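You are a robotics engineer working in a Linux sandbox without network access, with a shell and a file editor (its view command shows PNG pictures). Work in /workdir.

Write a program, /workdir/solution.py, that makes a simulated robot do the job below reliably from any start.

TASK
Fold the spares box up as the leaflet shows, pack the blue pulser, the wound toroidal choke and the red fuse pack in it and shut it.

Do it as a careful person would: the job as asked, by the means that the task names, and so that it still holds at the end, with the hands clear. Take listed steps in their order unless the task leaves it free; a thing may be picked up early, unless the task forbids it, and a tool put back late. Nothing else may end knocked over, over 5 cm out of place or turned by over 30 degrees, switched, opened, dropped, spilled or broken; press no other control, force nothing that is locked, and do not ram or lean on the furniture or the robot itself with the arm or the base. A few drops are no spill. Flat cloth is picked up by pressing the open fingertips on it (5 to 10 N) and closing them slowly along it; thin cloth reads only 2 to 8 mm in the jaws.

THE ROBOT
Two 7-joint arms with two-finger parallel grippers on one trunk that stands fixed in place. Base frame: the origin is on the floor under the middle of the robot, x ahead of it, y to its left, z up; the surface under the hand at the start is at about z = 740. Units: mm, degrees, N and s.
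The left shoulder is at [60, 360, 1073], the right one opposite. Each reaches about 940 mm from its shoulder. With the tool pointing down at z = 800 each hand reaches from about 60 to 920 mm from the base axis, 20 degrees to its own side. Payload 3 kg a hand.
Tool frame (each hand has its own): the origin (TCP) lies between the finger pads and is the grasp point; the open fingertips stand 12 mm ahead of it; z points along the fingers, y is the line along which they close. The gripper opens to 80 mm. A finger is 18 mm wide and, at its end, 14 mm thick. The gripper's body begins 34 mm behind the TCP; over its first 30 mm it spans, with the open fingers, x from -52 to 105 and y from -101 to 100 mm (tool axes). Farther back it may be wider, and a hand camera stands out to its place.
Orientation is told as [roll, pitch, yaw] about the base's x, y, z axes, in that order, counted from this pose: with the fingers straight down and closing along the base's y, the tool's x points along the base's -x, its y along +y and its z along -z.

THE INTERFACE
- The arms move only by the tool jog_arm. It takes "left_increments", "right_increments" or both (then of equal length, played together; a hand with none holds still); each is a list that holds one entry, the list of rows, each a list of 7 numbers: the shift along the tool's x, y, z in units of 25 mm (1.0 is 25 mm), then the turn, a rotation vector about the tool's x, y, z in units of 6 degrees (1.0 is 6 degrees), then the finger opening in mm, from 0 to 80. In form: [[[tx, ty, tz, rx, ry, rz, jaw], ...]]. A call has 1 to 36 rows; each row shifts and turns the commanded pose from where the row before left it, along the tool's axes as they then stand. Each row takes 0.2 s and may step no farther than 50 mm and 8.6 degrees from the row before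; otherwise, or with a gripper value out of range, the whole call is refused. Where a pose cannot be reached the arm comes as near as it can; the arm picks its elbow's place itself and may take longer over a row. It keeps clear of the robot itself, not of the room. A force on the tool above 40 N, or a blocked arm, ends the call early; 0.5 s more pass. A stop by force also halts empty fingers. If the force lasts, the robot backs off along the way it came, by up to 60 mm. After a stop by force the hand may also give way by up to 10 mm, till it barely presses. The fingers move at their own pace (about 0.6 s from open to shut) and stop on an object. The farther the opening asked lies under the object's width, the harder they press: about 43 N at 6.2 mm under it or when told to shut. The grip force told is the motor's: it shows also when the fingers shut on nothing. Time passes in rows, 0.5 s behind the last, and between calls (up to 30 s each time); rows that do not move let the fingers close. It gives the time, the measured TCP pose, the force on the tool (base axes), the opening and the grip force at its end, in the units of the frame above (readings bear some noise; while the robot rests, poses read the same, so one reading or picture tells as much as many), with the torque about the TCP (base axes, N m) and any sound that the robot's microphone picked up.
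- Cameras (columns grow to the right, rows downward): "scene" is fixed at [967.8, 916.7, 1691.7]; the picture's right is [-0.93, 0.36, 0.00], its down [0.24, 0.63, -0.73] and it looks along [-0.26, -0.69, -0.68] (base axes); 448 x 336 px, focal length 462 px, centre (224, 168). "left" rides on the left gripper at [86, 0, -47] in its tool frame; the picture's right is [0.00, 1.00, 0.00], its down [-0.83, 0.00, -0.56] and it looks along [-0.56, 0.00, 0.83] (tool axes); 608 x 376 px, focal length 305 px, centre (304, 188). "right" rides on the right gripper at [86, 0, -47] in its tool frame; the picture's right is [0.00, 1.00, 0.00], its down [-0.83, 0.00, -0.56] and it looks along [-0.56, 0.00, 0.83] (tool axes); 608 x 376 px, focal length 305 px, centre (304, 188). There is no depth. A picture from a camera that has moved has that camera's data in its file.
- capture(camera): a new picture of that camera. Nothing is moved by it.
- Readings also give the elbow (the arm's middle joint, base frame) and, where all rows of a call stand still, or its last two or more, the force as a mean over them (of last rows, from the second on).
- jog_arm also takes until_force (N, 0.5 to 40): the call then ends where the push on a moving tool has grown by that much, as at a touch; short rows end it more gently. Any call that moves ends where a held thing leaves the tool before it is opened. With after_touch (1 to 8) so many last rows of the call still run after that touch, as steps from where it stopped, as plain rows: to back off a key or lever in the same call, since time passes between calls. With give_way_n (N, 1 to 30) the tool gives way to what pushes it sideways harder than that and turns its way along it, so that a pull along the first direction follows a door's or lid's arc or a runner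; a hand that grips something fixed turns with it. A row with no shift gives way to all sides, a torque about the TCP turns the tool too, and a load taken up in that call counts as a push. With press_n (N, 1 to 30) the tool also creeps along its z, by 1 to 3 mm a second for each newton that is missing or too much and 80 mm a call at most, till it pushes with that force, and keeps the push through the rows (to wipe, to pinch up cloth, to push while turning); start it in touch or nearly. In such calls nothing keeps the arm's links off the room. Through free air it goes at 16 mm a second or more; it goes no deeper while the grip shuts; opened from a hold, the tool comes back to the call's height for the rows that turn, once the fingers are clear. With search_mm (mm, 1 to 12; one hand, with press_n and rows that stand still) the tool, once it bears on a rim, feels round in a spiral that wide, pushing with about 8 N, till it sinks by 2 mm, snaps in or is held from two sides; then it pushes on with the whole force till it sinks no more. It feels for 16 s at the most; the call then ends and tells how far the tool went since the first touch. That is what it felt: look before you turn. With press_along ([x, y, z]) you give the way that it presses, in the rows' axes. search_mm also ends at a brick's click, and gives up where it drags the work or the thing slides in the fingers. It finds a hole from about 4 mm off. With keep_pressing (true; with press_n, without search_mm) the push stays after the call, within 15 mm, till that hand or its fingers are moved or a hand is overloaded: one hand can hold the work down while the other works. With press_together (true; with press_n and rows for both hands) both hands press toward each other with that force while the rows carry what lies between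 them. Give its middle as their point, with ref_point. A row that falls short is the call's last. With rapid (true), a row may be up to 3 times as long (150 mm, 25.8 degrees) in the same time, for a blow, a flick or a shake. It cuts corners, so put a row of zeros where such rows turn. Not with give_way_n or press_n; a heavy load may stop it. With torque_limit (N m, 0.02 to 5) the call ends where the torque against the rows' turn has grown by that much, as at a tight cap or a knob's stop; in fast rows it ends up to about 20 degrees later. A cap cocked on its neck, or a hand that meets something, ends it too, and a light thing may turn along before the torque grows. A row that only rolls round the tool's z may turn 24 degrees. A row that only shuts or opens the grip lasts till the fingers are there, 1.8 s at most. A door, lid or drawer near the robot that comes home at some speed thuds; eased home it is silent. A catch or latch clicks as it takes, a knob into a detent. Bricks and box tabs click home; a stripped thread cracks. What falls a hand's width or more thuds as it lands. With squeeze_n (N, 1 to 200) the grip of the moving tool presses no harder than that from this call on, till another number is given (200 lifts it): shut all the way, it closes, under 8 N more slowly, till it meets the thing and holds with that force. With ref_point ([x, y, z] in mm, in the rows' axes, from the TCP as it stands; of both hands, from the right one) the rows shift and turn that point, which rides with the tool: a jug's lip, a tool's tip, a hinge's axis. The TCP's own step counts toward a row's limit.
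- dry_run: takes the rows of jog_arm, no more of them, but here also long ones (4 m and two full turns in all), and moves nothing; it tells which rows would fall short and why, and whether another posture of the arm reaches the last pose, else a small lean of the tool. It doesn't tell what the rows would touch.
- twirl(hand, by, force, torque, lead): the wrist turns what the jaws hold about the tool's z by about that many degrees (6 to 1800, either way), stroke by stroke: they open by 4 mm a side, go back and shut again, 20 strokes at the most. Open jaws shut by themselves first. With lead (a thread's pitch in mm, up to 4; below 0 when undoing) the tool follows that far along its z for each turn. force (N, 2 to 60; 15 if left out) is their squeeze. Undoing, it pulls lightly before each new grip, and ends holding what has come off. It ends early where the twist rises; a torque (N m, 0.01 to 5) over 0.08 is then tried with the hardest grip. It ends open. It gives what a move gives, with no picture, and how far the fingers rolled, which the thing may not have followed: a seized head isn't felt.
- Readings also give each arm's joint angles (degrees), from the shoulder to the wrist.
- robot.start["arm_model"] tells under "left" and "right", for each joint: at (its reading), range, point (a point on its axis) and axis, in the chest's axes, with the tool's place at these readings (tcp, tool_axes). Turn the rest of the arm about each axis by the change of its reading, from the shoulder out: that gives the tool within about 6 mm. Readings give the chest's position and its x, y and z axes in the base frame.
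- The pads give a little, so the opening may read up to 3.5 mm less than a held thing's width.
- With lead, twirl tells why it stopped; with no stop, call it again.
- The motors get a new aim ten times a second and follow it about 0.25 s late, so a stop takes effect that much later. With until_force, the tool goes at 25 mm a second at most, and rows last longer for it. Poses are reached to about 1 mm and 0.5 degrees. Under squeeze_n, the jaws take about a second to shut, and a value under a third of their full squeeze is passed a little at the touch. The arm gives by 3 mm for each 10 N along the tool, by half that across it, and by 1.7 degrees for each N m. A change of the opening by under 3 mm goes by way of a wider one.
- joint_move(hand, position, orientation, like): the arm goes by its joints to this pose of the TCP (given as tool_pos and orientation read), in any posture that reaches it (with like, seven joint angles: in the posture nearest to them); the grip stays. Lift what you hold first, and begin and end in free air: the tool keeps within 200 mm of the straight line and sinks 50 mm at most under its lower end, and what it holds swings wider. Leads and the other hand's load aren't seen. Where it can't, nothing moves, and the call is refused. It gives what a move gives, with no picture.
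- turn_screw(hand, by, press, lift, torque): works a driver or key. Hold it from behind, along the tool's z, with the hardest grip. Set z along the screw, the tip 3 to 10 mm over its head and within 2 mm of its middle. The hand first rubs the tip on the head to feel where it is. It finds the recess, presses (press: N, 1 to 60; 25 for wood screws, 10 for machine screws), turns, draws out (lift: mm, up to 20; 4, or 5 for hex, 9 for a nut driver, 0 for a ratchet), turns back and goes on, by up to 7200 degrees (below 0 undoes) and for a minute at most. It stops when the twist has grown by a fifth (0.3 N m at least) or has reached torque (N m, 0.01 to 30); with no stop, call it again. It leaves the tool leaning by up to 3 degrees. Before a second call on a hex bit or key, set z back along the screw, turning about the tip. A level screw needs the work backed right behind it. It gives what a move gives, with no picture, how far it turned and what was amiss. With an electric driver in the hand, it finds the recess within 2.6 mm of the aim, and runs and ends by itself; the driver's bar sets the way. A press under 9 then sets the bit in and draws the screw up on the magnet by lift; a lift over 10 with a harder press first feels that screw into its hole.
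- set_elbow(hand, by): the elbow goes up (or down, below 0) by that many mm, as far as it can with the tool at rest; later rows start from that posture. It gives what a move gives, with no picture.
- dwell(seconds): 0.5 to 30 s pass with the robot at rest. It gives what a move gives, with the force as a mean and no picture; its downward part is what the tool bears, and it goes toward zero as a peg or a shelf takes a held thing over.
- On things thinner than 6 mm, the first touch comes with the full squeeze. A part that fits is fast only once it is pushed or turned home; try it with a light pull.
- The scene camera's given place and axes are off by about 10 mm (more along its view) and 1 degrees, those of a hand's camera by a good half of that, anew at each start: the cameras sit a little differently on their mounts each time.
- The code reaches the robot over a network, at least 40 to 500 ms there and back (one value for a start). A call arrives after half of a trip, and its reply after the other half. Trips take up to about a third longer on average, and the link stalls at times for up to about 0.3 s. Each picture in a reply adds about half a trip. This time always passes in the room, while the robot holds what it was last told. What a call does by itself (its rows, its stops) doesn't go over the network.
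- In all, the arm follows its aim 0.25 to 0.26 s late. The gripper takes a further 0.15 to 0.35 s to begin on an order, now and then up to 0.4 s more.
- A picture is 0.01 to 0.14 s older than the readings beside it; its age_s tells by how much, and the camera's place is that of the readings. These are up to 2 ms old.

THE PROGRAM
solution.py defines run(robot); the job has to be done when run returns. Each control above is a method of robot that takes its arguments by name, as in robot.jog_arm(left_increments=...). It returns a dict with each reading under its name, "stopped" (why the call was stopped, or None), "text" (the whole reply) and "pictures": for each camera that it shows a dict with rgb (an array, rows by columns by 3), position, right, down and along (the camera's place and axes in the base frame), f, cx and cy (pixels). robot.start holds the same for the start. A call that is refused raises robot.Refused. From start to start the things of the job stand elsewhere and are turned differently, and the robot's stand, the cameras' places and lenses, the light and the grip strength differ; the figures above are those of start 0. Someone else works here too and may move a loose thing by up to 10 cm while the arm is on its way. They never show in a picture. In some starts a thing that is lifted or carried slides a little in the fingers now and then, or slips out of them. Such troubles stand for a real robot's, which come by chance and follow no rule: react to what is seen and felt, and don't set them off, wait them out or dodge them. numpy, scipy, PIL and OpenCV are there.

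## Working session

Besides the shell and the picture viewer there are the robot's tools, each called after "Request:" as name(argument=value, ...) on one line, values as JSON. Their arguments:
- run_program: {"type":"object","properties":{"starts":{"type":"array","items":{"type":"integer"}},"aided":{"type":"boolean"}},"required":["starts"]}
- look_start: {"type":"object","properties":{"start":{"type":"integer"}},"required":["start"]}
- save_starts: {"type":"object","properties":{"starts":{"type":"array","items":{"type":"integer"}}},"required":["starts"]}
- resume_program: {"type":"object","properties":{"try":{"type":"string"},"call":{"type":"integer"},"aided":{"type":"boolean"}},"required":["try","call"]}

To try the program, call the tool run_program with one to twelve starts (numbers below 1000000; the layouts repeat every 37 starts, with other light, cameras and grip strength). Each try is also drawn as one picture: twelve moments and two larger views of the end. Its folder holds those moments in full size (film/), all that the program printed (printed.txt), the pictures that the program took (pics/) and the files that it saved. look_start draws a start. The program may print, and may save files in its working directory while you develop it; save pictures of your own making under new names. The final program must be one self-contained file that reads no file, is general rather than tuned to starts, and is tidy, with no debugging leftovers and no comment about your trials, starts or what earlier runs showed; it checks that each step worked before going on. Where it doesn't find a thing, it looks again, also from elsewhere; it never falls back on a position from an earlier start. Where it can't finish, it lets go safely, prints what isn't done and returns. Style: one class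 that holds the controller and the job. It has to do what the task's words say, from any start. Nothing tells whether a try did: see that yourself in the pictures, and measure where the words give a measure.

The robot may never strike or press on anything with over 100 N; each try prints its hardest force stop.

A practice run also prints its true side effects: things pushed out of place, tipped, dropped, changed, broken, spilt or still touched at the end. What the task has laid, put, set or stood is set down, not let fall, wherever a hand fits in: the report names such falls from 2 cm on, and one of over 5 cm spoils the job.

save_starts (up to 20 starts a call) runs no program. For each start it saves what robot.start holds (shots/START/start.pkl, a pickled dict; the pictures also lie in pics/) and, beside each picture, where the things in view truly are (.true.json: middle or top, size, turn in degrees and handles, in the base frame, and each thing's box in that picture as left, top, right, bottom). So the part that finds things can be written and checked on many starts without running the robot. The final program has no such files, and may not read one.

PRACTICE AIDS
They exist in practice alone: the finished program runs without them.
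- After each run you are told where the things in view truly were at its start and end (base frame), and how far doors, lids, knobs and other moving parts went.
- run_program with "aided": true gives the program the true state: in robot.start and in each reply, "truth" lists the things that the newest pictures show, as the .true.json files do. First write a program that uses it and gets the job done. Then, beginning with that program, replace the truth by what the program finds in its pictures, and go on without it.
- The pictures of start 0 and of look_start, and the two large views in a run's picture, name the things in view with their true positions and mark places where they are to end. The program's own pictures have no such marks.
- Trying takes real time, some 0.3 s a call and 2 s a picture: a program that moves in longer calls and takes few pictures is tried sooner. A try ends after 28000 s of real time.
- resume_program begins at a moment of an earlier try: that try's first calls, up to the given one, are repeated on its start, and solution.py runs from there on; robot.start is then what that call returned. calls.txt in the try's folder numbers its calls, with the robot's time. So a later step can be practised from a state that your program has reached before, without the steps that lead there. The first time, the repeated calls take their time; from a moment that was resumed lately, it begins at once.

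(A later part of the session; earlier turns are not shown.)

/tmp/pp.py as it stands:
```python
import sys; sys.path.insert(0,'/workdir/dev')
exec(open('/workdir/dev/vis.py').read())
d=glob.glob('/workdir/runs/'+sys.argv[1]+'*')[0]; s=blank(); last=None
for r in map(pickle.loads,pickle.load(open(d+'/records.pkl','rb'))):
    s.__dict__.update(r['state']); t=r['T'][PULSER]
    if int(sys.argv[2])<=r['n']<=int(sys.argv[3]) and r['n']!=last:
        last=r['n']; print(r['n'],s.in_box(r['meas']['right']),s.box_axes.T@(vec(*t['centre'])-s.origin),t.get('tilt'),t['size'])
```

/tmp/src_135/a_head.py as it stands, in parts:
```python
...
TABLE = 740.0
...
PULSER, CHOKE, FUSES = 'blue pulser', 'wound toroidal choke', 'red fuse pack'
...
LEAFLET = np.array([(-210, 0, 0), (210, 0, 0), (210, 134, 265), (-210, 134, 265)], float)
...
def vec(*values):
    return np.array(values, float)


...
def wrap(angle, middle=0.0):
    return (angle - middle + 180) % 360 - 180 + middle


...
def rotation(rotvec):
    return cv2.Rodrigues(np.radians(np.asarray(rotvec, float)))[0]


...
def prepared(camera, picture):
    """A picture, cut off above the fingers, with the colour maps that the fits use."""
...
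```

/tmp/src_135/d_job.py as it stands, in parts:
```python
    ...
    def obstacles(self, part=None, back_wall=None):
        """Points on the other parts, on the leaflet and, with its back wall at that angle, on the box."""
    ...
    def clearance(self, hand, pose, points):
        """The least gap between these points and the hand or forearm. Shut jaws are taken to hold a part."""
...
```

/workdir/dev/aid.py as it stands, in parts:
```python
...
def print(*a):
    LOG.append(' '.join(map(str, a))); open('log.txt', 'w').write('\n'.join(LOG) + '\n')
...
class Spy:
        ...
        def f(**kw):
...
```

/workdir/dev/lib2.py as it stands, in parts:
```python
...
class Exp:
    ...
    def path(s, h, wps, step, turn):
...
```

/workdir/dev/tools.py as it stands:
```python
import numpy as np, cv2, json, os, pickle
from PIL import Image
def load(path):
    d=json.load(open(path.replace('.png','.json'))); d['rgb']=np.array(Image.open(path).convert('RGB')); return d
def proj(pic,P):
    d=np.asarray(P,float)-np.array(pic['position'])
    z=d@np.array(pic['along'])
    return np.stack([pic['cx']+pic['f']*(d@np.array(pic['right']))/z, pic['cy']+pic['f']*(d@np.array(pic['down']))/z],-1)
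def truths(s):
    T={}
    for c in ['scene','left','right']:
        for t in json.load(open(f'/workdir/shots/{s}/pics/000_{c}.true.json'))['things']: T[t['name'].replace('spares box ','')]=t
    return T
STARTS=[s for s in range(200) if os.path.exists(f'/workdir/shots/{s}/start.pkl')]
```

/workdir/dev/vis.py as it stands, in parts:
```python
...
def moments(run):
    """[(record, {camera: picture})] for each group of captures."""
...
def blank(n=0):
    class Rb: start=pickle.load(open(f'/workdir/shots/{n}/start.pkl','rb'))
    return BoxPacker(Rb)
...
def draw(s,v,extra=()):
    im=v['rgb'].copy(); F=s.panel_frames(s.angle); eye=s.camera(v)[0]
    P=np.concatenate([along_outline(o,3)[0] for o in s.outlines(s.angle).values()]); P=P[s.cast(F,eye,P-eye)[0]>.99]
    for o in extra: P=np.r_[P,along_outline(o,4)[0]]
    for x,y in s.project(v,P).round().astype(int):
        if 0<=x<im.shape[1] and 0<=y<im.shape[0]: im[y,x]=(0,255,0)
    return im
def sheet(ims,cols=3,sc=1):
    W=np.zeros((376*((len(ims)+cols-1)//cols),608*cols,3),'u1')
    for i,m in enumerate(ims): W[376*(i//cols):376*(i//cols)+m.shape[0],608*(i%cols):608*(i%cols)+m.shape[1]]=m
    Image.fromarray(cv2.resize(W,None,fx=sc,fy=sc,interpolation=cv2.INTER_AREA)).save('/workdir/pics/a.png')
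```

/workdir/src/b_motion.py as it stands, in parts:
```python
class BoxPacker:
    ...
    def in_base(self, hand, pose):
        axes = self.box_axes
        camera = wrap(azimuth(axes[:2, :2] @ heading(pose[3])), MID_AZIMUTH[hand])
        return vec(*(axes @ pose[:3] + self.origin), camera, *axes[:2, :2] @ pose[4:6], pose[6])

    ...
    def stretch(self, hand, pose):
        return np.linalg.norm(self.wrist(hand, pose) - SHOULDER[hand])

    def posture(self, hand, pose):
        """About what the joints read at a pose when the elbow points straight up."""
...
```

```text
truly, at the start (base frame, mm): spares box middle [553.0, 31.0, 741.0], turned -91.0 degrees; blue pulser middle [772.0, -183.0, 750.0], turned 91.0 degrees; spares box inside top [555.0, 31.0, 743.0], turned -91.0 degrees; wound toroidal choke middle [447.0, -240.0, 750.0], turned -167.0 degrees; red fuse pack middle [642.0, -201.0, 750.0], turned 151.0 degrees; spares box left back ear middle [658.0, 134.0, 741.0], turned to 0.0 degrees (shut 90.0, open 0.0); spares box left side middle [555.0, 136.0, 741.0], turned to -0.0 degrees (shut 90.0, open 0.0); leaflet middle [589.0, -381.0, 873.0], turned 179.0 degrees; spares box left lid wing middle [759.0, 122.0, 741.0], turned to 0.0 degrees (shut 90.0, open 0.0); spares box left front ear middle [450.0, 138.0, 741.0], turned to -0.0 degrees (shut 90.0, open 0.0); spares box back wall middle [656.0, 29.0, 741.0], turned to -0.0 degrees (shut 90.0, open 0.0); spares box right front ear middle [446.0, -73.0, 741.0], turned to -0.0 degrees (shut 90.0, open 0.0); spares box lid middle [754.0, 27.0, 741.0], turned to 0.0 degrees (shut 90.0, open 0.0); spares box front wall middle [450.0, 33.0, 741.0], turned to -0.0 degrees (shut 90.0, open 0.0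); spares box wall top middle [422.0, 33.0, 741.0], turned to -0.0 degrees (shut 90.0, open 0.0); spares box right side middle [551.0, -75.0, 741.0], turned to 0.0 degrees (shut 90.0, open 0.0)
truly, at the end (base frame, mm): spares box wall top middle [358.0, 28.0, 790.0], turned to 82.4 degrees (shut 90.0, open 0.0); spares box lid middle [441.0, 29.0, 789.0], turned to 92.9 degrees (shut 90.0, open 0.0); spares box lid flap middle [366.0, 28.0, 769.0], turned to 86.7 degrees (shut 90.0, open 0.0); spares box inner wall middle [362.0, 28.0, 767.0], turned to 96.7 degrees (shut 90.0, open 0.0); spares box front wall middle [354.0, 28.0, 766.0], turned to 89.4 degrees (shut 90.0, open 0.0); spares box back wall middle [514.0, 29.0, 766.0], turned to 87.4 degrees (shut 90.0, open 0.0); spares box right lid wing middle [439.0, -46.0, 771.0], turned to 98.5 degrees (shut 90.0, open 0.0); spares box right side middle [435.0, -53.0, 766.0], turned to 90.0 degrees (shut 90.0, open 0.0); spares box left lid wing middle [437.0, 103.0, 771.0], turned to 99.0 degrees (shut 90.0, open 0.0); spares box left side middle [433.0, 110.0, 766.0], turned to 89.3 degrees (shut 90.0, open 0.0); small toroid middle [940.0, 48.0, 757.0], turned 175.0 degrees; leaflet middle [589.0, -381.0, 873.0], turned 179.0 degrees
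truly, parts that move: spares box left back ear turns from 90 (shut) to 0 (open) degrees: 0 at the start, -48 to 96 on the way, 89.4 at the end; spares box left side turns from 90 (shut) to 0 (open) degrees: -0 at the start, -0 to 151.9 on the way, 89.3 at the end; spares box left lid wing turns from 90 (shut) to 0 (open) degrees: 0 at the start, 0 to 172 on the way, 99 at the end; spares box left front ear turns from 90 (shut) to 0 (open) degrees: -0 at the start, -48 to 90.1 on the way, 89.6 at the end; spares box back wall turns from 90 (shut) to 0 (open) degrees: -0 at the start, -0.4 to 90.5 on the way, 87.4 at the end; spares box right front ear turns from 90 (shut) to 0 (open) degrees: -0 at the start, -60.9 to 90.2 on the way, 89.6 at the end; spares box lid turns from 90 (shut) to 0 (open) degrees: 0 at the start, -0.1 to 92.9 on the way, 92.9 at the end; spares box front wall turns from 90 (shut) to 0 (open) degrees: -0 at the start, -0.2 to 90.7 on the way, 89.4 at the end

start 261: the program ran to its end; ended at 707 s after 292 calls; force stops 0; side effects: none; picture: runs/135_start261/film.png
truly, at the start (base frame, mm): spares box middle [456.0, 159.0, 741.0], turned -43.0 degrees; blue pulser middle [899.0, 335.0, 750.0], turned 22.0 degrees; spares box inside top [457.0, 160.0, 743.0], turned -43.0 degrees; wound toroidal choke middle [560.0, -57.0, 750.0], turned -56.0 degrees; red fuse pack middle [604.0, 22.0, 750.0], turned -137.0 degrees; spares box lid middle [594.0, 305.0, 741.0], turned to 0.0 degrees (shut 90.0, open 0.0); spares box left lid wing middle [527.0, 373.0, 741.0], turned to 0.0 degrees (shut 90.0, open 0.0); spares box lid flap middle [659.0, 373.0, 741.0], turned to 0.0 degrees (shut 90.0, open 0.0); spares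 box right lid wing middle [666.0, 242.0, 741.0], turned to 0.0 degrees (shut 90.0, open 0.0); spares box back wall middle [527.0, 234.0, 741.0], turned to -0.0 degrees (shut 90.0, open 0.0); spares box left back ear middle [450.0, 306.0, 741.0], turned to 0.0 degrees (shut 90.0, open 0.0); spares box right back ear middle [603.0, 161.0, 741.0], turned to 0.0 degrees (shut 90.0, open 0.0); spares box left side middle [379.0, 232.0, 741.0], turned to 0.0 degrees (shut 90.0, open 0.0); leaflet middle [823.0, -22.0, 873.0], turned -131.0 degrees; small toroid middle [762.0, 542.0, 757.0], turned -135.0 degrees; spares box right side middle [532.0, 86.0, 741.0], turned to 0.0 degrees (shut 90.0, open 0.0)
truly, at the end (base frame, mm): spares box middle [417.0, 93.0, 741.0], turned -41.0 degrees; spares box wall top middle [367.0, 36.0, 790.0], turned to 83.6 degrees (shut 90.0, open 0.0); spares box lid middle [421.0, 98.0, 789.0], turned to 92.0 degrees (shut 90.0, open 0.0); spares box lid flap middle [372.0, 42.0, 769.0], turned to 87.9 degrees (shut 90.0, open 0.0); spares box inner wall middle [370.0, 39.0, 767.0], turned to 95.5 degrees (shut 90.0, open 0.0); spares box front wall middle [365.0, 34.0, 766.0], turned to 89.4 degrees (shut 90.0, open 0.0); spares box back wall middle [470.0, 153.0, 766.0], turned to 88.4 degrees (shut 90.0, open 0.0); spares box right lid wing middle [475.0, 47.0, 771.0], turned to 99.0 degrees (shut 90.0, open 0.0); spares box right side middle [479.0, 40.0, 766.0], turned to 89.6 degrees (shut 90.0, open 0.0); spares box left lid wing middle [364.0, 145.0, 771.0], turned to 98.8 degrees (shut 90.0, open 0.0); spares box left side middle [356.0, 147.0, 766.0], turned to 89.2 degrees (shut 90.0, open 0.0); leaflet middle [823.0, -22.0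, 873.0], turned -131.0 degrees
truly, parts that move: spares box lid turns from 90 (shut) to 0 (open) degrees: 0 at the start, -0.3 to 92 on the way, 92 at the end; spares box left lid wing turns from 90 (shut) to 0 (open) degrees: 0 at the start, -0.1 to 152.3 on the way, 98.8 at the end; spares box lid flap turns from 90 (shut) to 0 (open) degrees: 0 at the start, 0 to 121.5 on the way, 87.9 at the end; spares box right lid wing turns from 90 (shut) to 0 (open) degrees: 0 at the start, 0 to 172 on the way, 99 at the end; spares box back wall turns from 90 (shut) to 0 (open) degrees: -0 at the start, -1 to 90.5 on the way, 88.4 at the end; spares box left back ear turns from 90 (shut) to 0 (open) degrees: 0 at the start, -40.6 to 94.7 on the way, 89.5 at the end; spares box right back ear turns from 90 (shut) to 0 (open) degrees: 0 at the start, -48.7 to 98.2 on the way, 89.5 at the end; spares box left side turns from 90 (shut) to 0 (open) degrees: 0 at the start, 0 to 150.5 on the way, 89.2 at the end

start 262: the program ran to its end; ended at 713 s after 310 calls; force stops 2, the hardest at 40 N; side effects: none; picture: runs/135_start262/film.png
truly, at the start (base frame, mm): spares box middle [572.0, 82.0, 741.0], turned -59.0 degrees; blue pulser middle [883.0, 86.0, 750.0], turned -49.0 degrees; spares box inside top [574.0, 83.0, 743.0], turned -59.0 degrees; wound toroidal choke middle [775.0, -4.0, 750.0], turned -177.0 degrees; red fuse pack middle [513.0, -185.0, 750.0], turned 100.0 degrees; spares box left back ear middle [605.0, 226.0, 741.0], turned to 0.0 degrees (shut 90.0, open 0.0); spares box left lid wing middle [697.0, 270.0, 741.0], turned to 0.0 degrees (shut 90.0, open 0.0); spares box back wall middle [660.0, 136.0, 741.0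], turned to -0.0 degrees (shut 90.0, open 0.0); spares box left side middle [517.0, 173.0, 741.0], turned to 0.0 degrees (shut 90.0, open 0.0); spares box lid middle [744.0, 187.0, 741.0], turned to 0.0 degrees (shut 90.0, open 0.0); spares box lid flap middle [824.0, 235.0, 741.0], turned to 0.0 degrees (shut 90.0, open 0.0); small toroid middle [832.0, 401.0, 757.0], turned -135.0 degrees; spares box right front ear middle [537.0, -62.0, 741.0], turned to -0.0 degrees (shut 90.0, open 0.0); spares box right lid wing middle [796.0, 107.0, 741.0], turned to 0.0 degrees (shut 90.0, open 0.0); spares box right back ear middle [715.0, 46.0, 741.0], turned to 0.0 degrees (shut 90.0, open 0.0); spares box left front ear middle [428.0, 118.0, 741.0], turned to -0.0 degrees (shut 90.0, open 0.0)
truly, at the end (base frame, mm): spares box wall top middle [448.0, -15.0, 790.0], turned to 84.8 degrees (shut 90.0, open 0.0); spares box lid middle [516.0, 31.0, 788.0], turned to 92.4 degrees (shut 90.0, open 0.0); spares box lid flap middle [455.0, -11.0, 768.0], turned to 87.5 degrees (shut 90.0, open 0.0); spares box inner wall middle [451.0, -13.0, 766.0], turned to 94.3 degrees (shut 90.0, open 0.0); spares box front wall middle [445.0, -17.0, 766.0], turned to 89.4 degrees (shut 90.0, open 0.0); spares box back wall middle [577.0, 73.0, 766.0], turned to 88.4 degrees (shut 90.0, open 0.0); spares box right lid wing middle [556.0, -32.0, 770.0], turned to 98.7 degrees (shut 90.0, open 0.0); spares box right side middle [557.0, -39.0, 766.0], turned to 91.0 degrees (shut 90.0, open 0.0); spares box left lid wing middle [472.0, 91.0, 770.0], turned to 98.8 degrees (shut 90.0, open 0.0); spares box left side middle [464.0, 95.0, 766.0], turned to 89.3 degrees (shut 90.0, open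 0.0); leaflet middle [903.0, -110.0, 873.0], turned -135.0 degrees; small toroid middle [832.0, 401.0, 757.0], turned -135.0 degrees
truly, parts that move: spares box left back ear turns from 90 (shut) to 0 (open) degrees: 0 at the start, -52.7 to 95 on the way, 89.5 at the end; spares box left lid wing turns from 90 (shut) to 0 (open) degrees: 0 at the start, 0 to 172 on the way, 98.8 at the end; spares box back wall turns from 90 (shut) to 0 (open) degrees: -0 at the start, -1.1 to 90.5 on the way, 88.4 at the end; spares box left side turns from 90 (shut) to 0 (open) degrees: 0 at the start, 0 to 153.2 on the way, 89.3 at the end; spares box lid turns from 90 (shut) to 0 (open) degrees: 0 at the start, -0.5 to 92.4 on the way, 92.4 at the end; spares box lid flap turns from 90 (shut) to 0 (open) degrees: 0 at the start, 0 to 121.4 on the way, 87.5 at the end; spares box right front ear turns from 90 (shut) to 0 (open) degrees: -0 at the start, -53.8 to 90.9 on the way, 89.6 at the end; spares box right lid wing turns from 90 (shut) to 0 (open) degrees: 0 at the start, 0 to 171.7 on the way, 98.7 at the end

start 264: the program ran to its end; ended at 572 s after 267 calls; force stops 1, the hardest at 40 N; side effects: none; picture: runs/135_start264/film.png
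truly, at the start (base frame, mm): spares box middle [511.0, 4.0, 741.0], turned -66.0 degrees; blue pulser middle [845.0, -111.0, 750.0], turned 109.0 degrees; spares box inside top [512.0, 5.0, 743.0], turned -66.0 degrees; wound toroidal choke middle [710.0, -126.0, 750.0], turned 60.0 degrees; red fuse pack middle [448.0, -247.0, 750.0], turned 123.0 degrees; leaflet middle [627.0, -397.0, 873.0], turned -179.0 degrees; spares box right front ear middle [457.0, -135.0, 741.0], turned to -0.0 degrees (shut 90.0, open 0.0); spares box right side middle [553.0, -93.0, 741.0], turned to -0.0 degrees (shut 90.0, open 0.0); spares box left back ear middle [563.0, 142.0, 741.0], turned to 0.0 degrees (shut 90.0, open 0.0); spares box left side middle [469.0, 101.0, 741.0], turned to 0.0 degrees (shut 90.0, open 0.0); spares box back wall middle [606.0, 45.0, 741.0], turned to -0.0 degrees (shut 90.0, open 0.0); spares box wall top middle [391.0, -48.0, 741.0], turned to -0.0 degrees (shut 90.0, open 0.0); spares box inner wall middle [366.0, -59.0, 741.0], turned to 0.0 degrees (shut 90.0, open 0.0); spares box front wall middle [416.0, -37.0, 741.0], turned to -0.0 degrees (shut 90.0, open 0.0); spares box left lid wing middle [660.0, 173.0, 741.0], turned to 0.0 degrees (shut 90.0, open 0.0); spares box left front ear middle [373.0, 59.0, 741.0], turned to -0.0 degrees (shut 90.0, open 0.0)
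truly, at the end (base frame, mm): spares box wall top middle [433.0, -48.0, 790.0], turned to 82.8 degrees (shut 90.0, open 0.0); spares box lid middle [507.0, -9.0, 790.0], turned to 92.3 degrees (shut 90.0, open 0.0); spares box lid flap middle [441.0, -44.0, 771.0], turned to 87.2 degrees (shut 90.0, open 0.0); spares box inner wall middle [437.0, -46.0, 767.0], turned to 96.3 degrees (shut 90.0, open 0.0); spares box front wall middle [430.0, -50.0, 766.0], turned to 89.4 degrees (shut 90.0, open 0.0); spares box back wall middle [571.0, 26.0, 766.0], turned to 87.4 degrees (shut 90.0, open 0.0); spares box right lid wing middle [539.0, -76.0, 772.0], turned to 98.4 degrees (shut 90.0, open 0.0); spares box right side middle [539.0, -84.0, 766.0], turned to 90.1 degrees (shut 90.0, open 0.0); spares box left lid wing middle [469.0, 55.0, 772.0], turned to 98.2 degrees (shut 90.0, open 0.0); spares box left side middle [462.0, 60.0, 766.0], turned to 89.3 degrees (shut 90.0, open 0.0); small toroid middle [922.0, 45.0, 757.0], turned 180.0 degrees; leaflet middle [627.0, -397.0, 873.0], turned -179.0 degrees
truly, parts that move: spares box right front ear turns from 90 (shut) to 0 (open) degrees: -0 at the start, -55.2 to 90.5 on the way, 89.6 at the end; spares box right side turns from 90 (shut) to 0 (open) degrees: -0 at the start, -0 to 153.9 on the way, 90.1 at the end; spares box left back ear turns from 90 (shut) to 0 (open) degrees: 0 at the start, -45.5 to 96.5 on the way, 89.4 at the end; spares box left side turns from 90 (shut) to 0 (open) degrees: 0 at the start, 0 to 151.2 on the way, 89.3 at the end; spares box back wall turns from 90 (shut) to 0 (open) degrees: -0 at the start, -1.1 to 90.5 on the way, 87.4 at the end; spares box wall top turns from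 90 (shut) to 0 (open) degrees: -0 at the start, -0 to 88.9 on the way, 82.8 at the end; spares box inner wall turns from 90 (shut) to 0 (open) degrees: 0 at the start, 0 to 138.5 on the way, 96.3 at the end; spares box front wall turns from 90 (shut) to 0 (open) degrees: -0 at the start, -0.1 to 90.7 on the way, 89.4 at the end

start 265: the program ran to its end; ended at 624 s after 296 calls; force stops 0; side effects: none; picture: runs/135_start265/film.png
truly, at the start (base frame, mm): spares box middle [543.0, 48.0, 741.0], turned -58.0 degrees; blue pulser middle [872.0, 63.0, 750.0], turned 59.0 degrees; spares box inside top [545.0, 49.0, 743.0], turned -58.0 degrees; wound toroidal choke middle [612.0, -147.0, 750.0], turned -180.0 degrees; red fuse pack middle [770.0, -56.0, 750.0], turned -134.0 degrees; spares box right front ear middle [509.0, -97.0, 741.0], turned to -0.0 degrees (shut 90.0, open 0.0); spares box left back ear middle [575.0, 192.0, 741.0], turned to 0.0 degrees (shut 90.0, open 0.0); spares box left side middle [488.0, 138.0, 741.0], turned to 0.0 degrees (shut 90.0, open 0.0); spares box right side middle [599.0, -42.0, 741.0], turned to 0.0 degrees (shut 90.0, open 0.0); spares box back wall middle [631.0, 102.0, 741.0], turned to -0.0 degrees (shut 90.0, open 0.0); spares box left lid wing middle [667.0, 236.0, 741.0], turned to 0.0 degrees (shut 90.0, open 0.0); spares box inner wall middle [409.0, -35.0, 741.0], turned to 0.0 degrees (shut 90.0, open 0.0); spares box wall top middle [432.0, -21.0, 741.0], turned to -0.0 degrees (shut 90.0, open 0.0); spares box left front ear middle [399.0, 83.0, 741.0], turned to -0.0 degrees (shut 90.0, open 0.0); spares box front wall middle [455.0, -6.0, 741.0], turned to -0.0 degrees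 (shut 90.0, open 0.0); spares box lid middle [715.0, 154.0, 741.0], turned to 0.0 degrees (shut 90.0, open 0.0)
truly, at the end (base frame, mm): spares box middle [488.0, 1.0, 741.0], turned -56.0 degrees; spares box wall top middle [425.0, -41.0, 790.0], turned to 84.9 degrees (shut 90.0, open 0.0); spares box lid middle [494.0, 5.0, 788.0], turned to 93.0 degrees (shut 90.0, open 0.0); spares box lid flap middle [432.0, -36.0, 767.0], turned to 86.9 degrees (shut 90.0, open 0.0); spares box inner wall middle [428.0, -39.0, 766.0], turned to 94.2 degrees (shut 90.0, open 0.0); spares box front wall middle [422.0, -43.0, 766.0], turned to 89.4 degrees (shut 90.0, open 0.0); spares box back wall middle [555.0, 46.0, 766.0], turned to 88.2 degrees (shut 90.0, open 0.0); spares box right lid wing middle [533.0, -58.0, 770.0], turned to 98.5 degrees (shut 90.0, open 0.0); spares box right side middle [534.0, -66.0, 766.0], turned to 90.0 degrees (shut 90.0, open 0.0); spares box left lid wing middle [450.0, 65.0, 770.0], turned to 98.4 degrees (shut 90.0, open 0.0); spares box left side middle [443.0, 70.0, 766.0], turned to 89.4 degrees (shut 90.0, open 0.0); leaflet middle [878.0, -208.0, 873.0], turned -133.0 degrees
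truly, parts that move: spares box right front ear turns from 90 (shut) to 0 (open) degrees: -0 at the start, -58.3 to 90.3 on the way, 89.6 at the end; spares box left back ear turns from 90 (shut) to 0 (open) degrees: 0 at the start, -54.2 to 92.9 on the way, 89.4 at the end; spares box left side turns from 90 (shut) to 0 (open) degrees: 0 at the start, 0 to 153.6 on the way, 89.4 at the end; spares box right side turns from 90 (shut) to 0 (open) degrees: 0 at the start, 0 to 154.8 on the way, 90 at the end; spares box back wall turns from 90 (shut) to 0 (open) degrees: -0 at the start, -0.5 to 90.5 on the way, 88.2 at the end; spares box left lid wing turns from 90 (shut) to 0 (open) degrees: 0 at the start, 0 to 172 on the way, 98.4 at the end; spares box inner wall turns from 90 (shut) to 0 (open) degrees: 0 at the start, 0 to 135.8 on the way, 94.2 at the end; spares box wall top turns from 90 (shut) to 0 (open) degrees: -0 at the start, -0 to 89.1 on the way, 84.9 at the end

start 267: the program ran to its end; ended at 646 s after 315 calls; force stops 5, the hardest at 40 N; side effects: none; picture: runs/135_start267/film.png
truly, at the start (base frame, mm): spares box middle [548.0, 30.0, 741.0], turned -43.0 degrees; blue pulser middle [921.0, 164.0, 750.0], turned -28.0 degrees; spares box inside top [549.0, 31.0, 743.0], turned -43.0 degrees; wound toroidal choke middle [760.0, -79.0, 750.0], turned -130.0 degrees; red fuse pack middle [649.0, -165.0, 750.0], turned -97.0 degrees; spares box left back ear middle [540.0, 177.0, 741.0], turned to 0.0 degrees (shut 90.0, open 0.0); spares box left lid wing middle [616.0, 245.0, 741.0], turned to 0.0 degrees (shut 90.0, open 0.0); spares box back wall middle [618.0, 106.0, 741.0], turned to -0.0 degrees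 (shut 90.0, open 0.0); spares box left side middle [470.0, 102.0, 741.0], turned to 0.0 degrees (shut 90.0, open 0.0); spares box lid middle [684.0, 178.0, 741.0], turned to 0.0 degrees (shut 90.0, open 0.0); spares box right front ear middle [555.0, -119.0, 741.0], turned to -0.0 degrees (shut 90.0, open 0.0); leaflet middle [858.0, -201.0, 873.0], turned -135.0 degrees; spares box right side middle [626.0, -41.0, 741.0], turned to 0.0 degrees (shut 90.0, open 0.0); spares box lid flap middle [748.0, 247.0, 741.0], turned to 0.0 degrees (shut 90.0, open 0.0); spares box right back ear middle [695.0, 34.0, 741.0], turned to 0.0 degrees (shut 90.0, open 0.0); spares box left front ear middle [400.0, 24.0, 741.0], turned to -0.0 degrees (shut 90.0, open 0.0)
truly, at the end (base frame, mm): spares box wall top middle [459.0, -91.0, 790.0], turned to 83.9 degrees (shut 90.0, open 0.0); spares box lid middle [513.0, -28.0, 788.0], turned to 93.7 degrees (shut 90.0, open 0.0); spares box inner wall middle [462.0, -88.0, 767.0], turned to 95.2 degrees (shut 90.0, open 0.0); spares box lid flap middle [464.0, -85.0, 766.0], turned to 86.1 degrees (shut 90.0, open 0.0); spares box front wall middle [457.0, -94.0, 766.0], turned to 89.4 degrees (shut 90.0, open 0.0); spares box back wall middle [561.0, 27.0, 766.0], turned to 87.7 degrees (shut 90.0, open 0.0); spares box right lid wing middle [568.0, -79.0, 769.0], turned to 98.4 degrees (shut 90.0, open 0.0); spares box right side middle [571.0, -87.0, 766.0], turned to 89.6 degrees (shut 90.0, open 0.0); spares box left lid wing middle [455.0, 18.0, 769.0], turned to 98.5 degrees (shut 90.0, open 0.0); spares box left side middle [447.0, 20.0, 766.0], turned to 89.4 degrees (shut 90.0, open 0.0); leaflet middle [858.0, -201.0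, 873.0], turned -135.0 degrees; small toroid middle [832.0, 401.0, 757.0], turned -135.0 degrees
truly, parts that move: spares box left back ear turns from 90 (shut) to 0 (open) degrees: 0 at the start, -53 to 96.2 on the way, 89.4 at the end; spares box left lid wing turns from 90 (shut) to 0 (open) degrees: 0 at the start, -0.1 to 172 on the way, 98.5 at the end; spares box back wall turns from 90 (shut) to 0 (open) degrees: -0 at the start, -0.8 to 90.5 on the way, 87.7 at the end; spares box left side turns from 90 (shut) to 0 (open) degrees: 0 at the start, 0 to 153.3 on the way, 89.4 at the end; spares box lid turns from 90 (shut) to 0 (open) degrees: 0 at the start, -0.3 to 93.7 on the way, 93.7 at the end; spares box right front ear turns from 90 (shut) to 0 (open) degrees: -0 at the start, -48.9 to 93.7 on the way, 89.6 at the end; spares box right side turns from 90 (shut) to 0 (open) degrees: 0 at the start, 0 to 152.3 on the way, 89.6 at the end; spares box lid flap turns from 90 (shut) to 0 (open) degrees: 0 at the start, 0 to 121.9 on the way, 86.1 at the end
```

```bash
cd /workdir && dev/S 135 | cut -c1-170
```

```text
== 135_start259
  #141 fit // q0.85 err[-3.1 0.5 -0.1]
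  #192 fit // q0.46 err[0.6 0.4 0.5]
  #197 fit // q0.66 err[-0.1 -0.2 0.3]
  #208 fit // q0.83 err[-3.3 0.8 -0.2]
  #292 fit // q0.83 err[-3.3 1.4 -0.1]
  end LS88 RS90 RF90 RB88 LF90 LB89 WT84 IW95 FW90 FL87 LW97 RW98 LID92 BW87
== 135_start260
  #102 roll_front t250 B[23.2 -65.2 18.4] F[0 0 -1] w29 | LF=90 RF=90 LB=91 RB=94 FW=90 WT=9 IW=137 // stopped in row 24 (right hand): the held thing left the tool
  end LS89 RS91 RF90 RB90 LF90 LB90 WT82 IW97 FW90 FL87 LW99 RW99 LID93 BW87
== 135_start261
  #149 fold_panel t404 A[-55.9 200. 16.4] F[-1 -1 3] w30 | box=[2 3]-0t0 LW=152 // stopped in row 29 (left hand): the arm was blocked (hand on something outside)
  left q[-8. 25. 16. 148. 8. -1. -45.] e[267. 366. 1323.] right q[41. 69. 7. 56. 5. 56. -96.] e[296. -140. 1111.]
  #197 fit // q0.67 err[-0.9 -3.4 0.2]
  #292 fit // q0.68 err[0.4 -0.7 -1. ] FL96/88
  end LS88 RS90 RF90 RB90 LF90 LB90 WT84 IW95 FW90 FL88 LW99 RW99 LID92 BW88
== 135_start262
  #110 roll_front t286 B[5.1 -67.7 6.9] F[-1 -1 5] w9 | box=[0 8]1t1 IW=111 // stopped in row 2 (right hand): the held thing left the tool
  #114 roll_front t294 B[5.8 -67.1 4.9] F[-1 -1 3] w9 | box=[0 9]1t1 WT=89 // stopped in row 3 (right hand): the held thing left the tool
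  #194 transfer t487 A[126.8 31.8 11.2] F[1 0 1] w58 | // stopped in row 7 (left hand): the held thing left the tool
  fetching the blue pulser: a hand was stopped
  #195 let_go t488 A[126.6 31.6 11.5] F[0 -1 1] w56 | // stopped in row 3 (left hand): the force on the tool changed by as much as was asked
  #200 fit // q0.69 err[0.3 -0.6 0.1]
  #245 pick t596 B[171.8 195. 2.7] F[0 -1 0] w41 | // stopped in row 3 (right hand): the held thing left the tool
  packing the wound toroidal choke: a hand was stopped
  end LS89 RS90 RF90 RB90 LF90 LB89 WT85 IW93 FW90 FL88 LW99 RW99 LID92 BW88
== 135_start264
  end LS88 RS89 RF90 RB89 LF90 LB89 WT83 IW96 FW90 FL87 LW98 RW99 LID92 BW87
== 135_start265
  #196 fit // q0.62 err[1.1 -0.7 0.6] LF72/90
  #261 fit // q0.86 err[0.4 -0.5 0.4] FW81/89 slope258/268
  end LS89 RS90 RF90 RB90 LF90 LB90 WT85 IW94 FW90 FL87 LW98 RW99 LID93 BW88
== 135_start267
  #91 rise t213 A[-13.1 114.4 6.4] F[0 0 0] w49 B[-0.9 -162.3 58.6] F[-1 0 2] w12 | box=[1 -1]-0t0 // stopped in row 2 (left hand): th
  #150 lift_edge t348 A[-118.6 216.7 17. ] F[0 0 0] w30 | box=[1 2]-1t0 // stopped in row 8 (right hand): t
  #202 fit // q0.65 err[0.7 -2.4 0.9] FW79/89 slope248/268
  #274 travel t584 B[191.8 -13.7 85.2] F[0 1 0] w0 | // stopped in row 3 (right hand): the held thing left the tool
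  packing the red fuse pack: a hand was stopped
  end LS89 RS90 RF90 RB89 LF90 LB90 WT84 IW95 FW90 FL86 LW99 RW99 LID94 BW88
== 135_start277
  #31 fold_panel t65 B[144.5 -1.2 0.5] F[0 0 2] w30 | // stopped in row 2 (right hand): t
  end LS88 RS90 RF90 RB88 LF90 LB90 WT78 IW101 FW90 FL89 LW99 RW98 LID90 BW87
== 135_start280
  #125 roll_front t297 B[12.6 -67.8 4.9] F[0 0 1] w9 | box=[-2 8]0t1 WT=89 // stopped in row 1 (right hand): the held thing left the tool
  #212 fit // q0.75 err[0.3 1.3 0.9] LW108/98
  #233 travel t553 B[123.7 -70.1 187.6] F[-1 0 0] w66 | // the right forearm leant on something, up to 34 N // stopped in row 3 (right hand): the arm was blocked (forearm
  left q[-3. -27. -7. 149. -4. 58. -77.] e[-14. 366. 1391.] right q[44. -28. -18. 173. -30. 21. -46.] e[17. -434. 1386.]
  packing the blue pulser: a hand was stopped
  #240 travel t561 B[134.5 -79. 161.1] F[1 1 0] w66 | box=[0 0]-0t0 // the right forearm leant on something, up to 24 N // stopped in row 3 (right hand): the arm was bloc
  left q[-3. -27. -7. 149. -4. 58. -77.] e[-14. 366. 1391.] right q[49. -24. -31. 174. -49. 16. -50.] e[46. -437. 1389.]
  packing the blue pulser: a hand was stopped
  #241 let_go t562 A[-422.3 215.5 298.6] F[1 0 0] w70 | // the right forearm leant on something, up to 13 N
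  #242 let_go t564 B[134.9 -78.9 161. ] F[1 0 0] w70 | // the right forearm leant on something, up to 15 N
  #243 rise t566 A[-422.3 215.5 298.6] F[0 0 0] w70 B[134.9 -78.9 161. ] F[0 -1 0] w70 | // the right forearm leant on something, up to 15 N
  #247 travel t569 B[141.4 -81.7 150.8] F[1 0 0] w66 | box=[-1 0]-0t0 // the right forearm leant on something, up to 43 N // stopped in row 3 (right hand): the arm was bl
  left q[-3. -27. -7. 149. -4. 58. -77.] e[-14. 366. 1391.] right q[50. -23. -36. 174. -56. 14. -53.] e[56. -437. 1389.]
  packing the blue pulser: a hand was stopped
  #248 let_go t570 A[-421.9 217.6 298.7] F[0 -1 0] w70 | // the right forearm leant on something, up to 10 N
  #249 let_go t572 B[141.3 -81.3 151.2] F[-1 -1 0] w70 | // the right forearm leant on something, up to 10 N
  #250 rise t573 A[-421.1 217.7 298.6] F[0 0 0] w70 B[141.4 -81.2 151.2] F[1 0 0] w70 | // the right forearm leant on something, up to 8 N
  #254 travel t577 B[135.8 -82.3 142.4] F[1 0 0] w65 | box=[0 0]-0t0 // the right forearm leant on something, up to 125 N // stopped in row 3 (right hand): the arm was bl
  left q[-3. -27. -7. 149. -4. 58. -77.] e[-10. 366. 1396.] right q[53. -20. -38. 173. -60. 14. -54.] e[73. -430. 1392.]
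  packing the blue pulser: a hand was stopped
  #261 travel t584 B[136.6 -82.9 146. ] F[0 0 1] w65 | box=[-1 0]-0t0 // the right forearm leant on something, up to 19 N // stopped in row 3 (right hand): the arm was bl
  left q[-3. -27. -7. 149. -4. 58. -77.] e[-10. 366. 1396.] right q[54. -22. -39. 173. -59. 15. -57.] e[67. -436. 1388.]
  packing the blue pulser: a hand was stopped
  left q[-3. -27. -7. 149. -4. 58. -77.] e[-10. 366. 1396.] right q[55. -20. -38. 172. -60. 15. -58.] e[72. -428. 1394.]
  packing the blue pulser: a hand was stopped
  Stopped, since packing the blue pulser did not work. Not done: packing the parts, shutting the box.
  end LS88 RS89 RF90 RB87 LF90 LB88 WT83 IW96 FW90 FL66 LW98 RW98 BW29 LID0
== 135_start281
  #301 fit // q0.79 err[-1. 0.5 -0.2] FL70/87
  end LS89 RS90 RF90 RB90 LF90 LB90 WT83 IW96 FW90 FL87 LW98 RW99 LID93 BW87
== 135_start289
  #82 skim_table t194 B[0.5 -195.8 0.3] F[0 1 1] w12 | // stopped in row 2 (right hand): t
  #190 fit // q0.65 err[-0.4 -0.4 0. ]
  end LS88 RS90 RF90 RB89 LF90 LB90 WT84 IW96 FW90 FL87 LW99 RW99 BW88 LID93
== 135_start293
  #205 part // choke True [1.5 -0.5 -14. ] least0.6
  #208 fit // q0.68 err[0.2 -1.5 0.1]
  #255 part // choke True [-1. -0.4 38. ] least0.6
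  #315 fit // q0.74 err[-0.4 0.6 -0.2] FL79/87
  end LS89 RS90 RF90 RB88 LF90 LB90 WT84 IW95 FW90 FL87 LW99 RW98 LID92 BW87
```

```bash
cd /workdir && python3 - <<'P'
import pickle,numpy as np,sys
sys.path.insert(0,'/workdir/dev')
from vis import *
R=[pickle.loads(r) for r in pickle.load(open('/workdir/runs/135_start280/records.pkl','rb'))]
last=None
for r in R:
    if 226<=r['n']<=240 and r['n']!=last:
        last=r['n']; s=blank(); s.__dict__.update(r['state']); m=r['meas']['right']
        print(r['n'], m.round().astype(int), np.round(r['q']['right']).astype(int), s.posture('right',m).round().astype(int), round(s.stretch('right',m)))
P
dev/G 135_start280 229 240 100 | grep -v 'part\|fit'; grep -h 'leant' runs/1[0-3]*/log.txt | grep -o '^#[0-9]* [a-z_]*\|up to [0-9]* N' | paste - - | awk '{print $2,$5}' | tr '\n' ','; grep -l leant runs/1[0-3]*/log.txt
```

```text
226 [ 364 -134  926  200  -11   -4   40] [ 25 -21  15 166   4  23  16] [ 39 -20   0 166   0  23  19] 256
227 [ 364 -134  926  200  -11   -4   40] [ 25 -21  15 166   4  23  16] [ 39 -20   0 166   0  23  19] 256
228 [ 364 -134  926  200  -11   -4   40] [ 25 -21  15 166   4  23  16] [ 39 -20   0 166   0  23  19] 256
229 [ 364 -134  926  200  -11   -4   40] [ 25 -21  15 166   4  23  16] [ 39 -20   0 166   0  23  19] 256
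230 [ 364 -146  928  215  -12   -4   66] [ 27 -22  10 168   1  22   1] [ 37 -22   0 168   0  22   3] 246
231 [ 363 -162  928  238  -13   -5   66] [ 30 -25   4 171  -4  21 -20] [ 35 -25   0 171   0  21 -22] 232
232 [ 362 -179  930  260  -13   -5   66] [ 32 -27  -2 173 -10  21 -40] [ 33 -27   0 173   0  21 -47] 219
233 [ 358 -181  928  279  -15   -5   66] [ 44 -28 -18 173 -30  21 -46] [ 33 -28   0 174   0  19 -66] 210
234 [ 358 -182  928  279  -15   -5   66] [ 43 -28 -19 173 -30  21 -46] [ 33 -28   0 175   0  19 -66] 210
235 [ 358 -182  928  279  -15   -5   70] [ 43 -28 -19 173 -30  21 -46] [ 33 -28   0 175   0  19 -66] 210
236 [ 358 -182  928  279  -15   -5   70] [ 43 -28 -19 173 -30  21 -46] [ 33 -28   0 175   0  19 -66] 210
239 [ 358 -182  928  279  -15   -5   70] [ 43 -28 -19 173 -30  21 -46] [ 33 -28   0 175   0  19 -66] 210
240 [ 355 -194  901  293  -15   -5   66] [ 49 -24 -31 174 -49  16 -50] [ 31 -24   0 177   0  11 -82] 194
#229 travel t546 A[-421.9 216.7 298.8] F[0 1 1] w60 | 
#230 travel t548 B[92.5 -52.6 188.5] F[0 -1 0] w66 | 
#231 travel t549 B[107.7 -59.6 188.4] F[-1 0 0] w66 | 
#232 travel t551 B[123.2 -65.6 189.7] F[0 0 0] w66 | 
#233 travel t553 B[123.7 -70.1 187.6] F[-1 0 0] w66 | // the right forearm leant on something, up to
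left q[-3. -27. -7. 149. -4. 58. -77.] e[-14. 366. 1391.] right q[44. -28. -18. 173. -30. 21. -46.] 
packing the blue pulser: a hand was stopped
#234 let_go t555 A[-421.1 216.9 298.8] F[0 -1 0] w70 | 
#235 let_go t556 B[124.1 -70.2 187.5] F[1 0 0] w70 | 
#236 rise t558 A[-421.2 217. 298.8] F[0 0 -1] w70 B[124.1 -70.2 187.5] F[0 -1 0] w70 | 
#240 travel t561 B[134.5 -79. 161.1] F[1 1 0] w66 | box=[0 0]-0t0 // the right forearm leant on some
left q[-3. -27. -7. 149. -4. 58. -77.] e[-14. 366. 1391.] right q[49. -24. -31. 174. -49. 16. -50.] 
packing the blue pulser: a hand was stopped
raise_lid 18,raise_lid 25,raise_lid 20,raise_lid 21,travel 47,travel 34,travel 24,let_go 13,let_go 15,rise 15,travel 43,let_go 10,let_go 10,rise 8,travel 125,travel 19,let_go 13,let_go 7,rise 6,travel 65,runs/103_start138/log.txt
runs/103_start146/log.txt
runs/109_start205/log.txt
runs/135_start280/log.txt
```

```bash
cd /workdir && dev/G 135_start280 195 229 110 | grep 'transfer\|pulser'; python3 /tmp/pp.py 135_start280 205 236 | awk 'NR%3==0' | cut -c1-120
```

```text
#199 part pulser True [-1.1 -0.9 0.1] least0.6
#207 transfer t491 A[206.5 -79. 5.4] F[2 0 2] w55 | 
#208 transfer t494 A[205.9 -79.5 72.6] F[0 0 -1] w65 | 
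#209 part pulser True [-0.6 1.9 1.] least0.6
#212 part pulser True [-0.9 1.5 0.1] least0.86
207 [251.9  65.2 509.7   0.1   0.   -0.2  49.3] [202.3 -79.1  13. ] 7 [46.0, 55.0, 21.0]
210 [252.   65.3 509.6   0.1   0.   -0.2  49.3] [202.3 -79.1  10. ] 0 [46.0, 55.0, 21.0]
215 [ 79.9 -50.7  32.7 -90.    0.2 -11.8   2.7] [202.5 -82.1  10. ] 0 [46.0, 55.0, 21.0]
218 [ 80.1 -50.4  31.5 -89.7   0.2 -11.9   2.7] [202.5 -82.1  10. ] 0 [46.0, 55.0, 21.0]
223 [ 82.4 -48.7 186.  -90.    0.1 -11.5  39.8] [204.6 -78.6  10. ] 0 [46.0, 55.0, 21.0]
226 [ 81.7 -48.5 186.2 -90.    0.  -11.4  39.8] [204.6 -78.6  10. ] 0 [46.0, 55.0, 21.0]
229 [ 81.7 -48.5 186.3 -90.    0.  -11.5  39.8] [204.6 -78.6  10. ] 0 [46.0, 55.0, 21.0]
232 [123.2 -65.6 189.7 -30.3  -0.2 -14.3  65.7] [204.6 -78.6  10. ] 0 [46.0, 55.0, 21.0]
235 [124.1 -70.2 187.5 -10.8  -0.2 -15.4  69.9] [204.6 -78.6  10. ] 0 [46.0, 55.0, 21.0]
```

```bash
cd /workdir && cat > /tmp/spot.py <<'P'
import pickle,numpy as np,sys
sys.path.insert(0,'/workdir/dev')
from vis import *
R=[pickle.loads(r) for r in pickle.load(open('/workdir/runs/135_start280/records.pkl','rb'))]
r=[r for r in R if r['n']<=190][-1]; s=blank(); s.__dict__.update(r['state'])
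print({k:((v[0]-s.origin)@s.box_axes).round() for k,v in s.parts.items()}, ((s.leaflet-s.origin)@s.box_axes).round().tolist())
ob=s.obstacles(PULSER)
for x in range(127,208,20):
    print(x,[round(s.clearance('right',s.in_base('right',vec(x,y,4,180,0,0,0)),ob)) for y in range(-80,71,10)])
P
python3 /tmp/spot.py; grep -h 'transfer' runs/118_start280/log.txt | head -1 | cut -c1-60; for d in runs/126* runs/135* runs/118*; do echo -n "$(basename $d | cut -c10-):"; grep ' transfer' $d/log.txt | sed 's/\[ */[/' | grep -o '[AB]\[[12][0-9][0-9][^]]* [0-9]\.[0-9 ]*\]' | tr -s ' ' | tr '\n' ' '; done
```

```text
{'blue pulser': array([238., 245.,   0.]), 'wound toroidal choke': array([181., 134.,   0.]), 'red fuse pack': array([190.,  42.,   0.])} [[345.0, 43.0, 0.0], [-73.0, -51.0, 0.0], [-44.0, -184.0, 270.0], [374.0, -91.0, 270.0]]
127 [-55, -59, -61, -63, -64, -64, -62, -61, -64, -67, -69, -68, -65, -63, -61, -59]
147 [-53, -56, -60, -63, -66, -65, -63, -60, -63, -65, -68, -69, -67, -65, -63, -61]
167 [-50, -55, -60, -63, -67, -67, -64, -61, -61, -64, -66, -68, -68, -66, -64, -62]
187 [-48, -54, -59, -63, -67, -69, -66, -63, -60, -63, -65, -67, -67, -66, -64, -62]
207 [-47, -53, -58, -62, -66, -69, -67, -64, -61, -62, -64, -65, -66, -65, -63, -62]
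#221 transfer t516 B[ 20.  -25.3   7.7] F[-1  1  0] w55 | 
277:281:282:283:285:287:288:A[122.6 30.6 5.2] 289:A[124. 32. 4.5] B[124.5 -40.5 4.6] 290:291:292:293:B[124.3 31.1 4.8] 259:A[126.7 -30.3 4. ] 260:261:A[128.2 -20.4 6. ] 262:264:265:A[124.4 -56.2 3.2] 267:A[124.7 70. 4.2] 277:280:A[206.5 -79. 5.4] 281:289:A[126.2 29.6 5.8] 293:A[127.6 30.2 5. ] 274:275:278:279:280:300:303:306:
```

```bash
cd /workdir && cat > /tmp/leaf.py <<'P'
import pickle,numpy as np,sys,glob
sys.path.insert(0,'/workdir/dev')
from vis import *
out=[]
for pre in sys.argv[1:]:
  for d in sorted(glob.glob(f'/workdir/runs/{pre}*')):
    try: RR=pickle.load(open(d+'/records.pkl','rb'))
    except Exception: continue
    if len(RR)<150: continue
    r=pickle.loads(RR[40]); s=blank(); s.__dict__.update(r['state']); T=r['T']
    if 'leaflet' not in T or s.leaflet is None: continue
    true=(LEAFLET-(0,96.5,0))@rotation((0,0,T['leaflet']['yaw'])).T+(*T['leaflet']['centre'][:2],TABLE)
    rel=(true[:2].mean(0)-s.first_origin)@rotation((0,0,T['leaflet']['yaw']))
    out.append(f"{d.split('/')[-1].replace('start','')}:{np.linalg.norm(true-s.leaflet,axis=1).max():.0f}({rel[0]:.0f},{rel[1]:.0f},{wrap(T['leaflet']['yaw'],180):.0f})")
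print(' '.join(out))
P
python3 /tmp/leaf.py 115 118 126 135; cat dev/vis.py | head -40
```

```text
115_231:8(-13,257,224) 115_262:10(-98,274,225) 115_267:10(-55,285,225) 115_274:9(-118,310,177) 115_278:10(26,313,187) 115_279:13(-141,262,174) 115_284:8(-15,252,176) 115_286:10(-77,316,177) 115_294:7(30,232,184) 115_295:9(36,329,228) 118_274:9(-118,310,177) 118_275:9(19,269,184) 118_278:11(26,313,187) 118_279:13(-141,262,174) 118_280:8(39,305,189) 118_300:10(-35,281,176) 118_303:12(-182,289,182) 118_306:9(-52,312,180) 126_281:11(-98,278,179) 126_282:9(-160,307,178) 126_285:10(75,297,188) 126_287:8(-64,278,177) 126_288:7(19,267,222) 126_290:8(-86,266,187) 126_292:13(-232,270,182) 126_293:8(8,285,225) 135_259:9(-2,291,231) 135_260:8(-44,314,179) 135_261:7(-105,299,229) 135_262:10(-98,274,225) 135_264:7(-109,307,181) 135_267:10(-55,285,225) 135_280:420(39,305,189) 135_281:11(-97,278,179) 135_293:8(8,285,225)
"""Offline vision bench."""
import sys,glob,time; sys.path.insert(0,'/workdir/dev')
from tools import *
exec(''.join(open(f).read() for f in sorted(glob.glob('/workdir/src/[a-d]_*.py'))))
np.set_printoptions(precision=1,suppress=True,linewidth=200)
SHORT = {'floor':'_','left side': 'LS', 'right side': 'RS', 'left front ear': 'LF', 'right front ear': 'RF', 'left back ear': 'LB', 'right back ear': 'RB', 'front wall': 'FW', 'wall top': 'WT', 'inner wall': 'IW', 'back wall': 'BW', 'lid': 'LID', 'left wing': 'LW', 'right wing': 'RW', 'flap': 'FL'}
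def moments(run):
    """[(record, {camera: picture})] for each group of captures."""
    d=glob.glob(f'/workdir/runs/{run}')[0]; R=[pickle.loads(r) for r in pickle.load(open(d+'/records.pkl','rb'))]
    fs=sorted(glob.glob(d+'/pics/*.png')); st={f.split('_')[-1][:-4]:load(f) for f in fs if '/000_' in f}; fs=[f for f in fs if '/000_' not in f]
    G=[]; last=-9
    for (n,c),f in zip(R[-1]['pics'],fs):
        if n!=last+1: G.append([n,{}])
        G[-1][0]=n; G[-1][1][c]=load(f); last=n
    return [(R[0],st)]+[(next(r for r in R if r['n']>=n),p) for n,p in G]
def blank(n=0):
    class Rb: start=pickle.load(open(f'/workdir/shots/{n}/start.pkl','rb'))
    return BoxPacker(Rb)
def set_true(s,r):
    b=r['T']['spares box']; s.origin=vec(*b['centre'][:2],740); s.yaw=b['yaw']; s.mirror=r['state']['mirror']; s.angle=dict.fromkeys(PANELS,0.); s.angle.update(r['true'])
def draw(s,v,extra=()):
    im=v['rgb'].copy(); F=s.panel_frames(s.angle); eye=s.camera(v)[0]
    P=np.concatenate([along_outline(o,3)[0] for o in s.outlines(s.angle).values()]); P=P[s.cast(F,eye,P-eye)[0]>.99]
    for o in extra: P=np.r_[P,along_outline(o,4)[0]]
    for x,y in s.project(v,P).round().astype(int):
        if 0<=x<im.shape[1] and 0<=y<im.shape[0]: im[y,x]=(0,255,0)
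    return im
def sheet(ims,cols=3,sc=1):
    W=np.zeros((376*((len(ims)+cols-1)//cols),608*cols,3),'u1')
    for i,m in enumerate(ims): W[376*(i//cols):376*(i//cols)+m.shape[0],608*(i%cols):608*(i%cols)+m.shape[1]]=m
    Image.fromarray(cv2.resize(W,None,fx=sc,fy=sc,interpolation=cv2.INTER_AREA)).save('/workdir/pics/a.png')
```

```bash
cd /workdir && cat > /tmp/leaf2.py <<'P'
import pickle,numpy as np,sys,glob
sys.path.insert(0,'/workdir/dev')
from vis import *
def setup(run):
    M=moments(run)[:3]; s=blank(); s.__dict__.update(M[2][0]['state'])
    return s,[prepared(c,p) for r,P in M for c,p in P.items()]
if __name__=='__main__':
    s,V=setup(sys.argv[1])
    true=(LEAFLET-(0,96.5,0))@rotation((0,0,189)).T+(537,-390,TABLE)
    sheet([draw(s,v,[s.leaflet,true]) for v in V],4,.75)
P
python3 /tmp/leaf2.py 135_start280
```

```text
Traceback (most recent call last):
  File "/tmp/leaf2.py", line 10, in <module>
    sheet([draw(s,v,[s.leaflet,true]) for v in V],4,.75)
           ~~~~^^^^^^^^^^^^^^^^^^^^^^
  File "/workdir/dev/vis.py", line 24, in draw
    for o in extra: P=np.r_[P,along_outline(o,4)[0]]
                              ~~~~~~~~~~~~~^^^^^
  File "<string>", line 137, in along_outline
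numpy.exceptions.AxisError: axis 0 is out of bounds for array of dimension 0
```

View /workdir/pics/a.png

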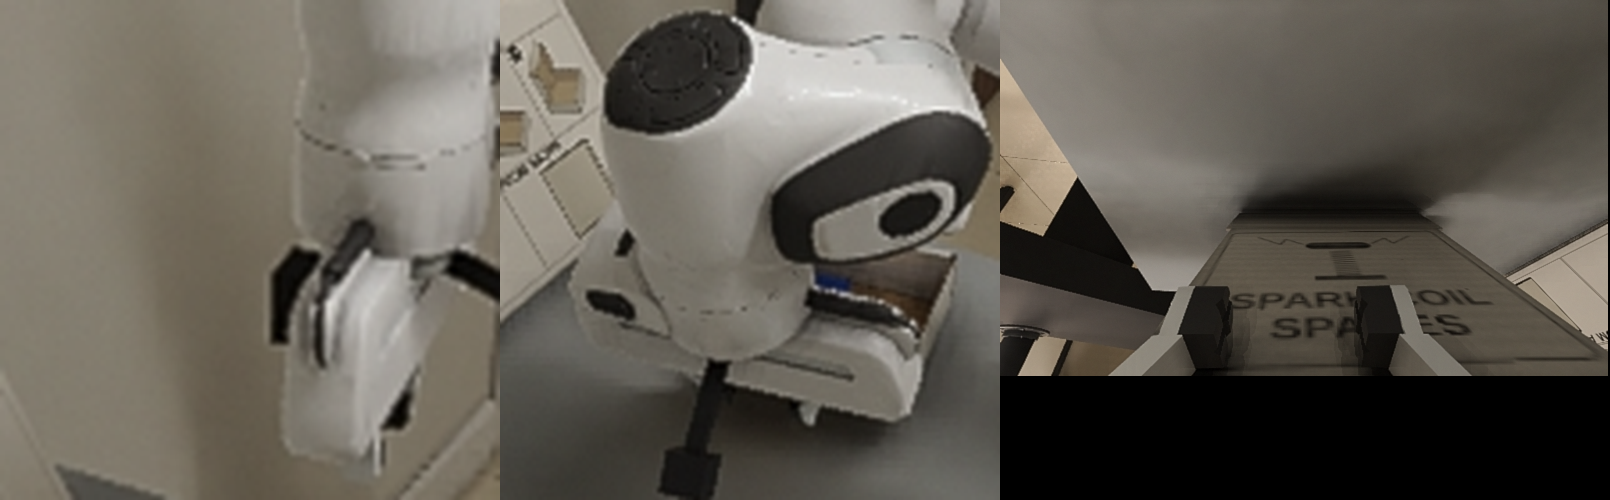

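```bash
cd /workdir && cat > /tmp/leaf2.py <<'P'
import pickle,numpy as np,sys,glob
sys.path.insert(0,'/workdir/dev')
from vis import *
def setup(run):
    d='/workdir/runs/'+run
    for r in pickle.load(open(d+'/records.pkl','rb')):
        r=pickle.loads(r)
        if r['state']['leaflet'] is not None: break
    s=blank(); s.__dict__.update(r['state'])
    return s,[prepared(f.split('_')[-1][:-4],load(f)) for f in sorted(glob.glob(d+'/pics/*.png'))[:7]]
if __name__=='__main__':
    s,V=setup(sys.argv[1])
    true=(LEAFLET-(0,96.5,0))@rotation((0,0,189)).T+(537,-390,TABLE)
    sheet([draw(s,v,[s.leaflet,true]) for v in V],4,.75)
P
python3 /tmp/leaf2.py 135_start280
```

```text
(no output)
```

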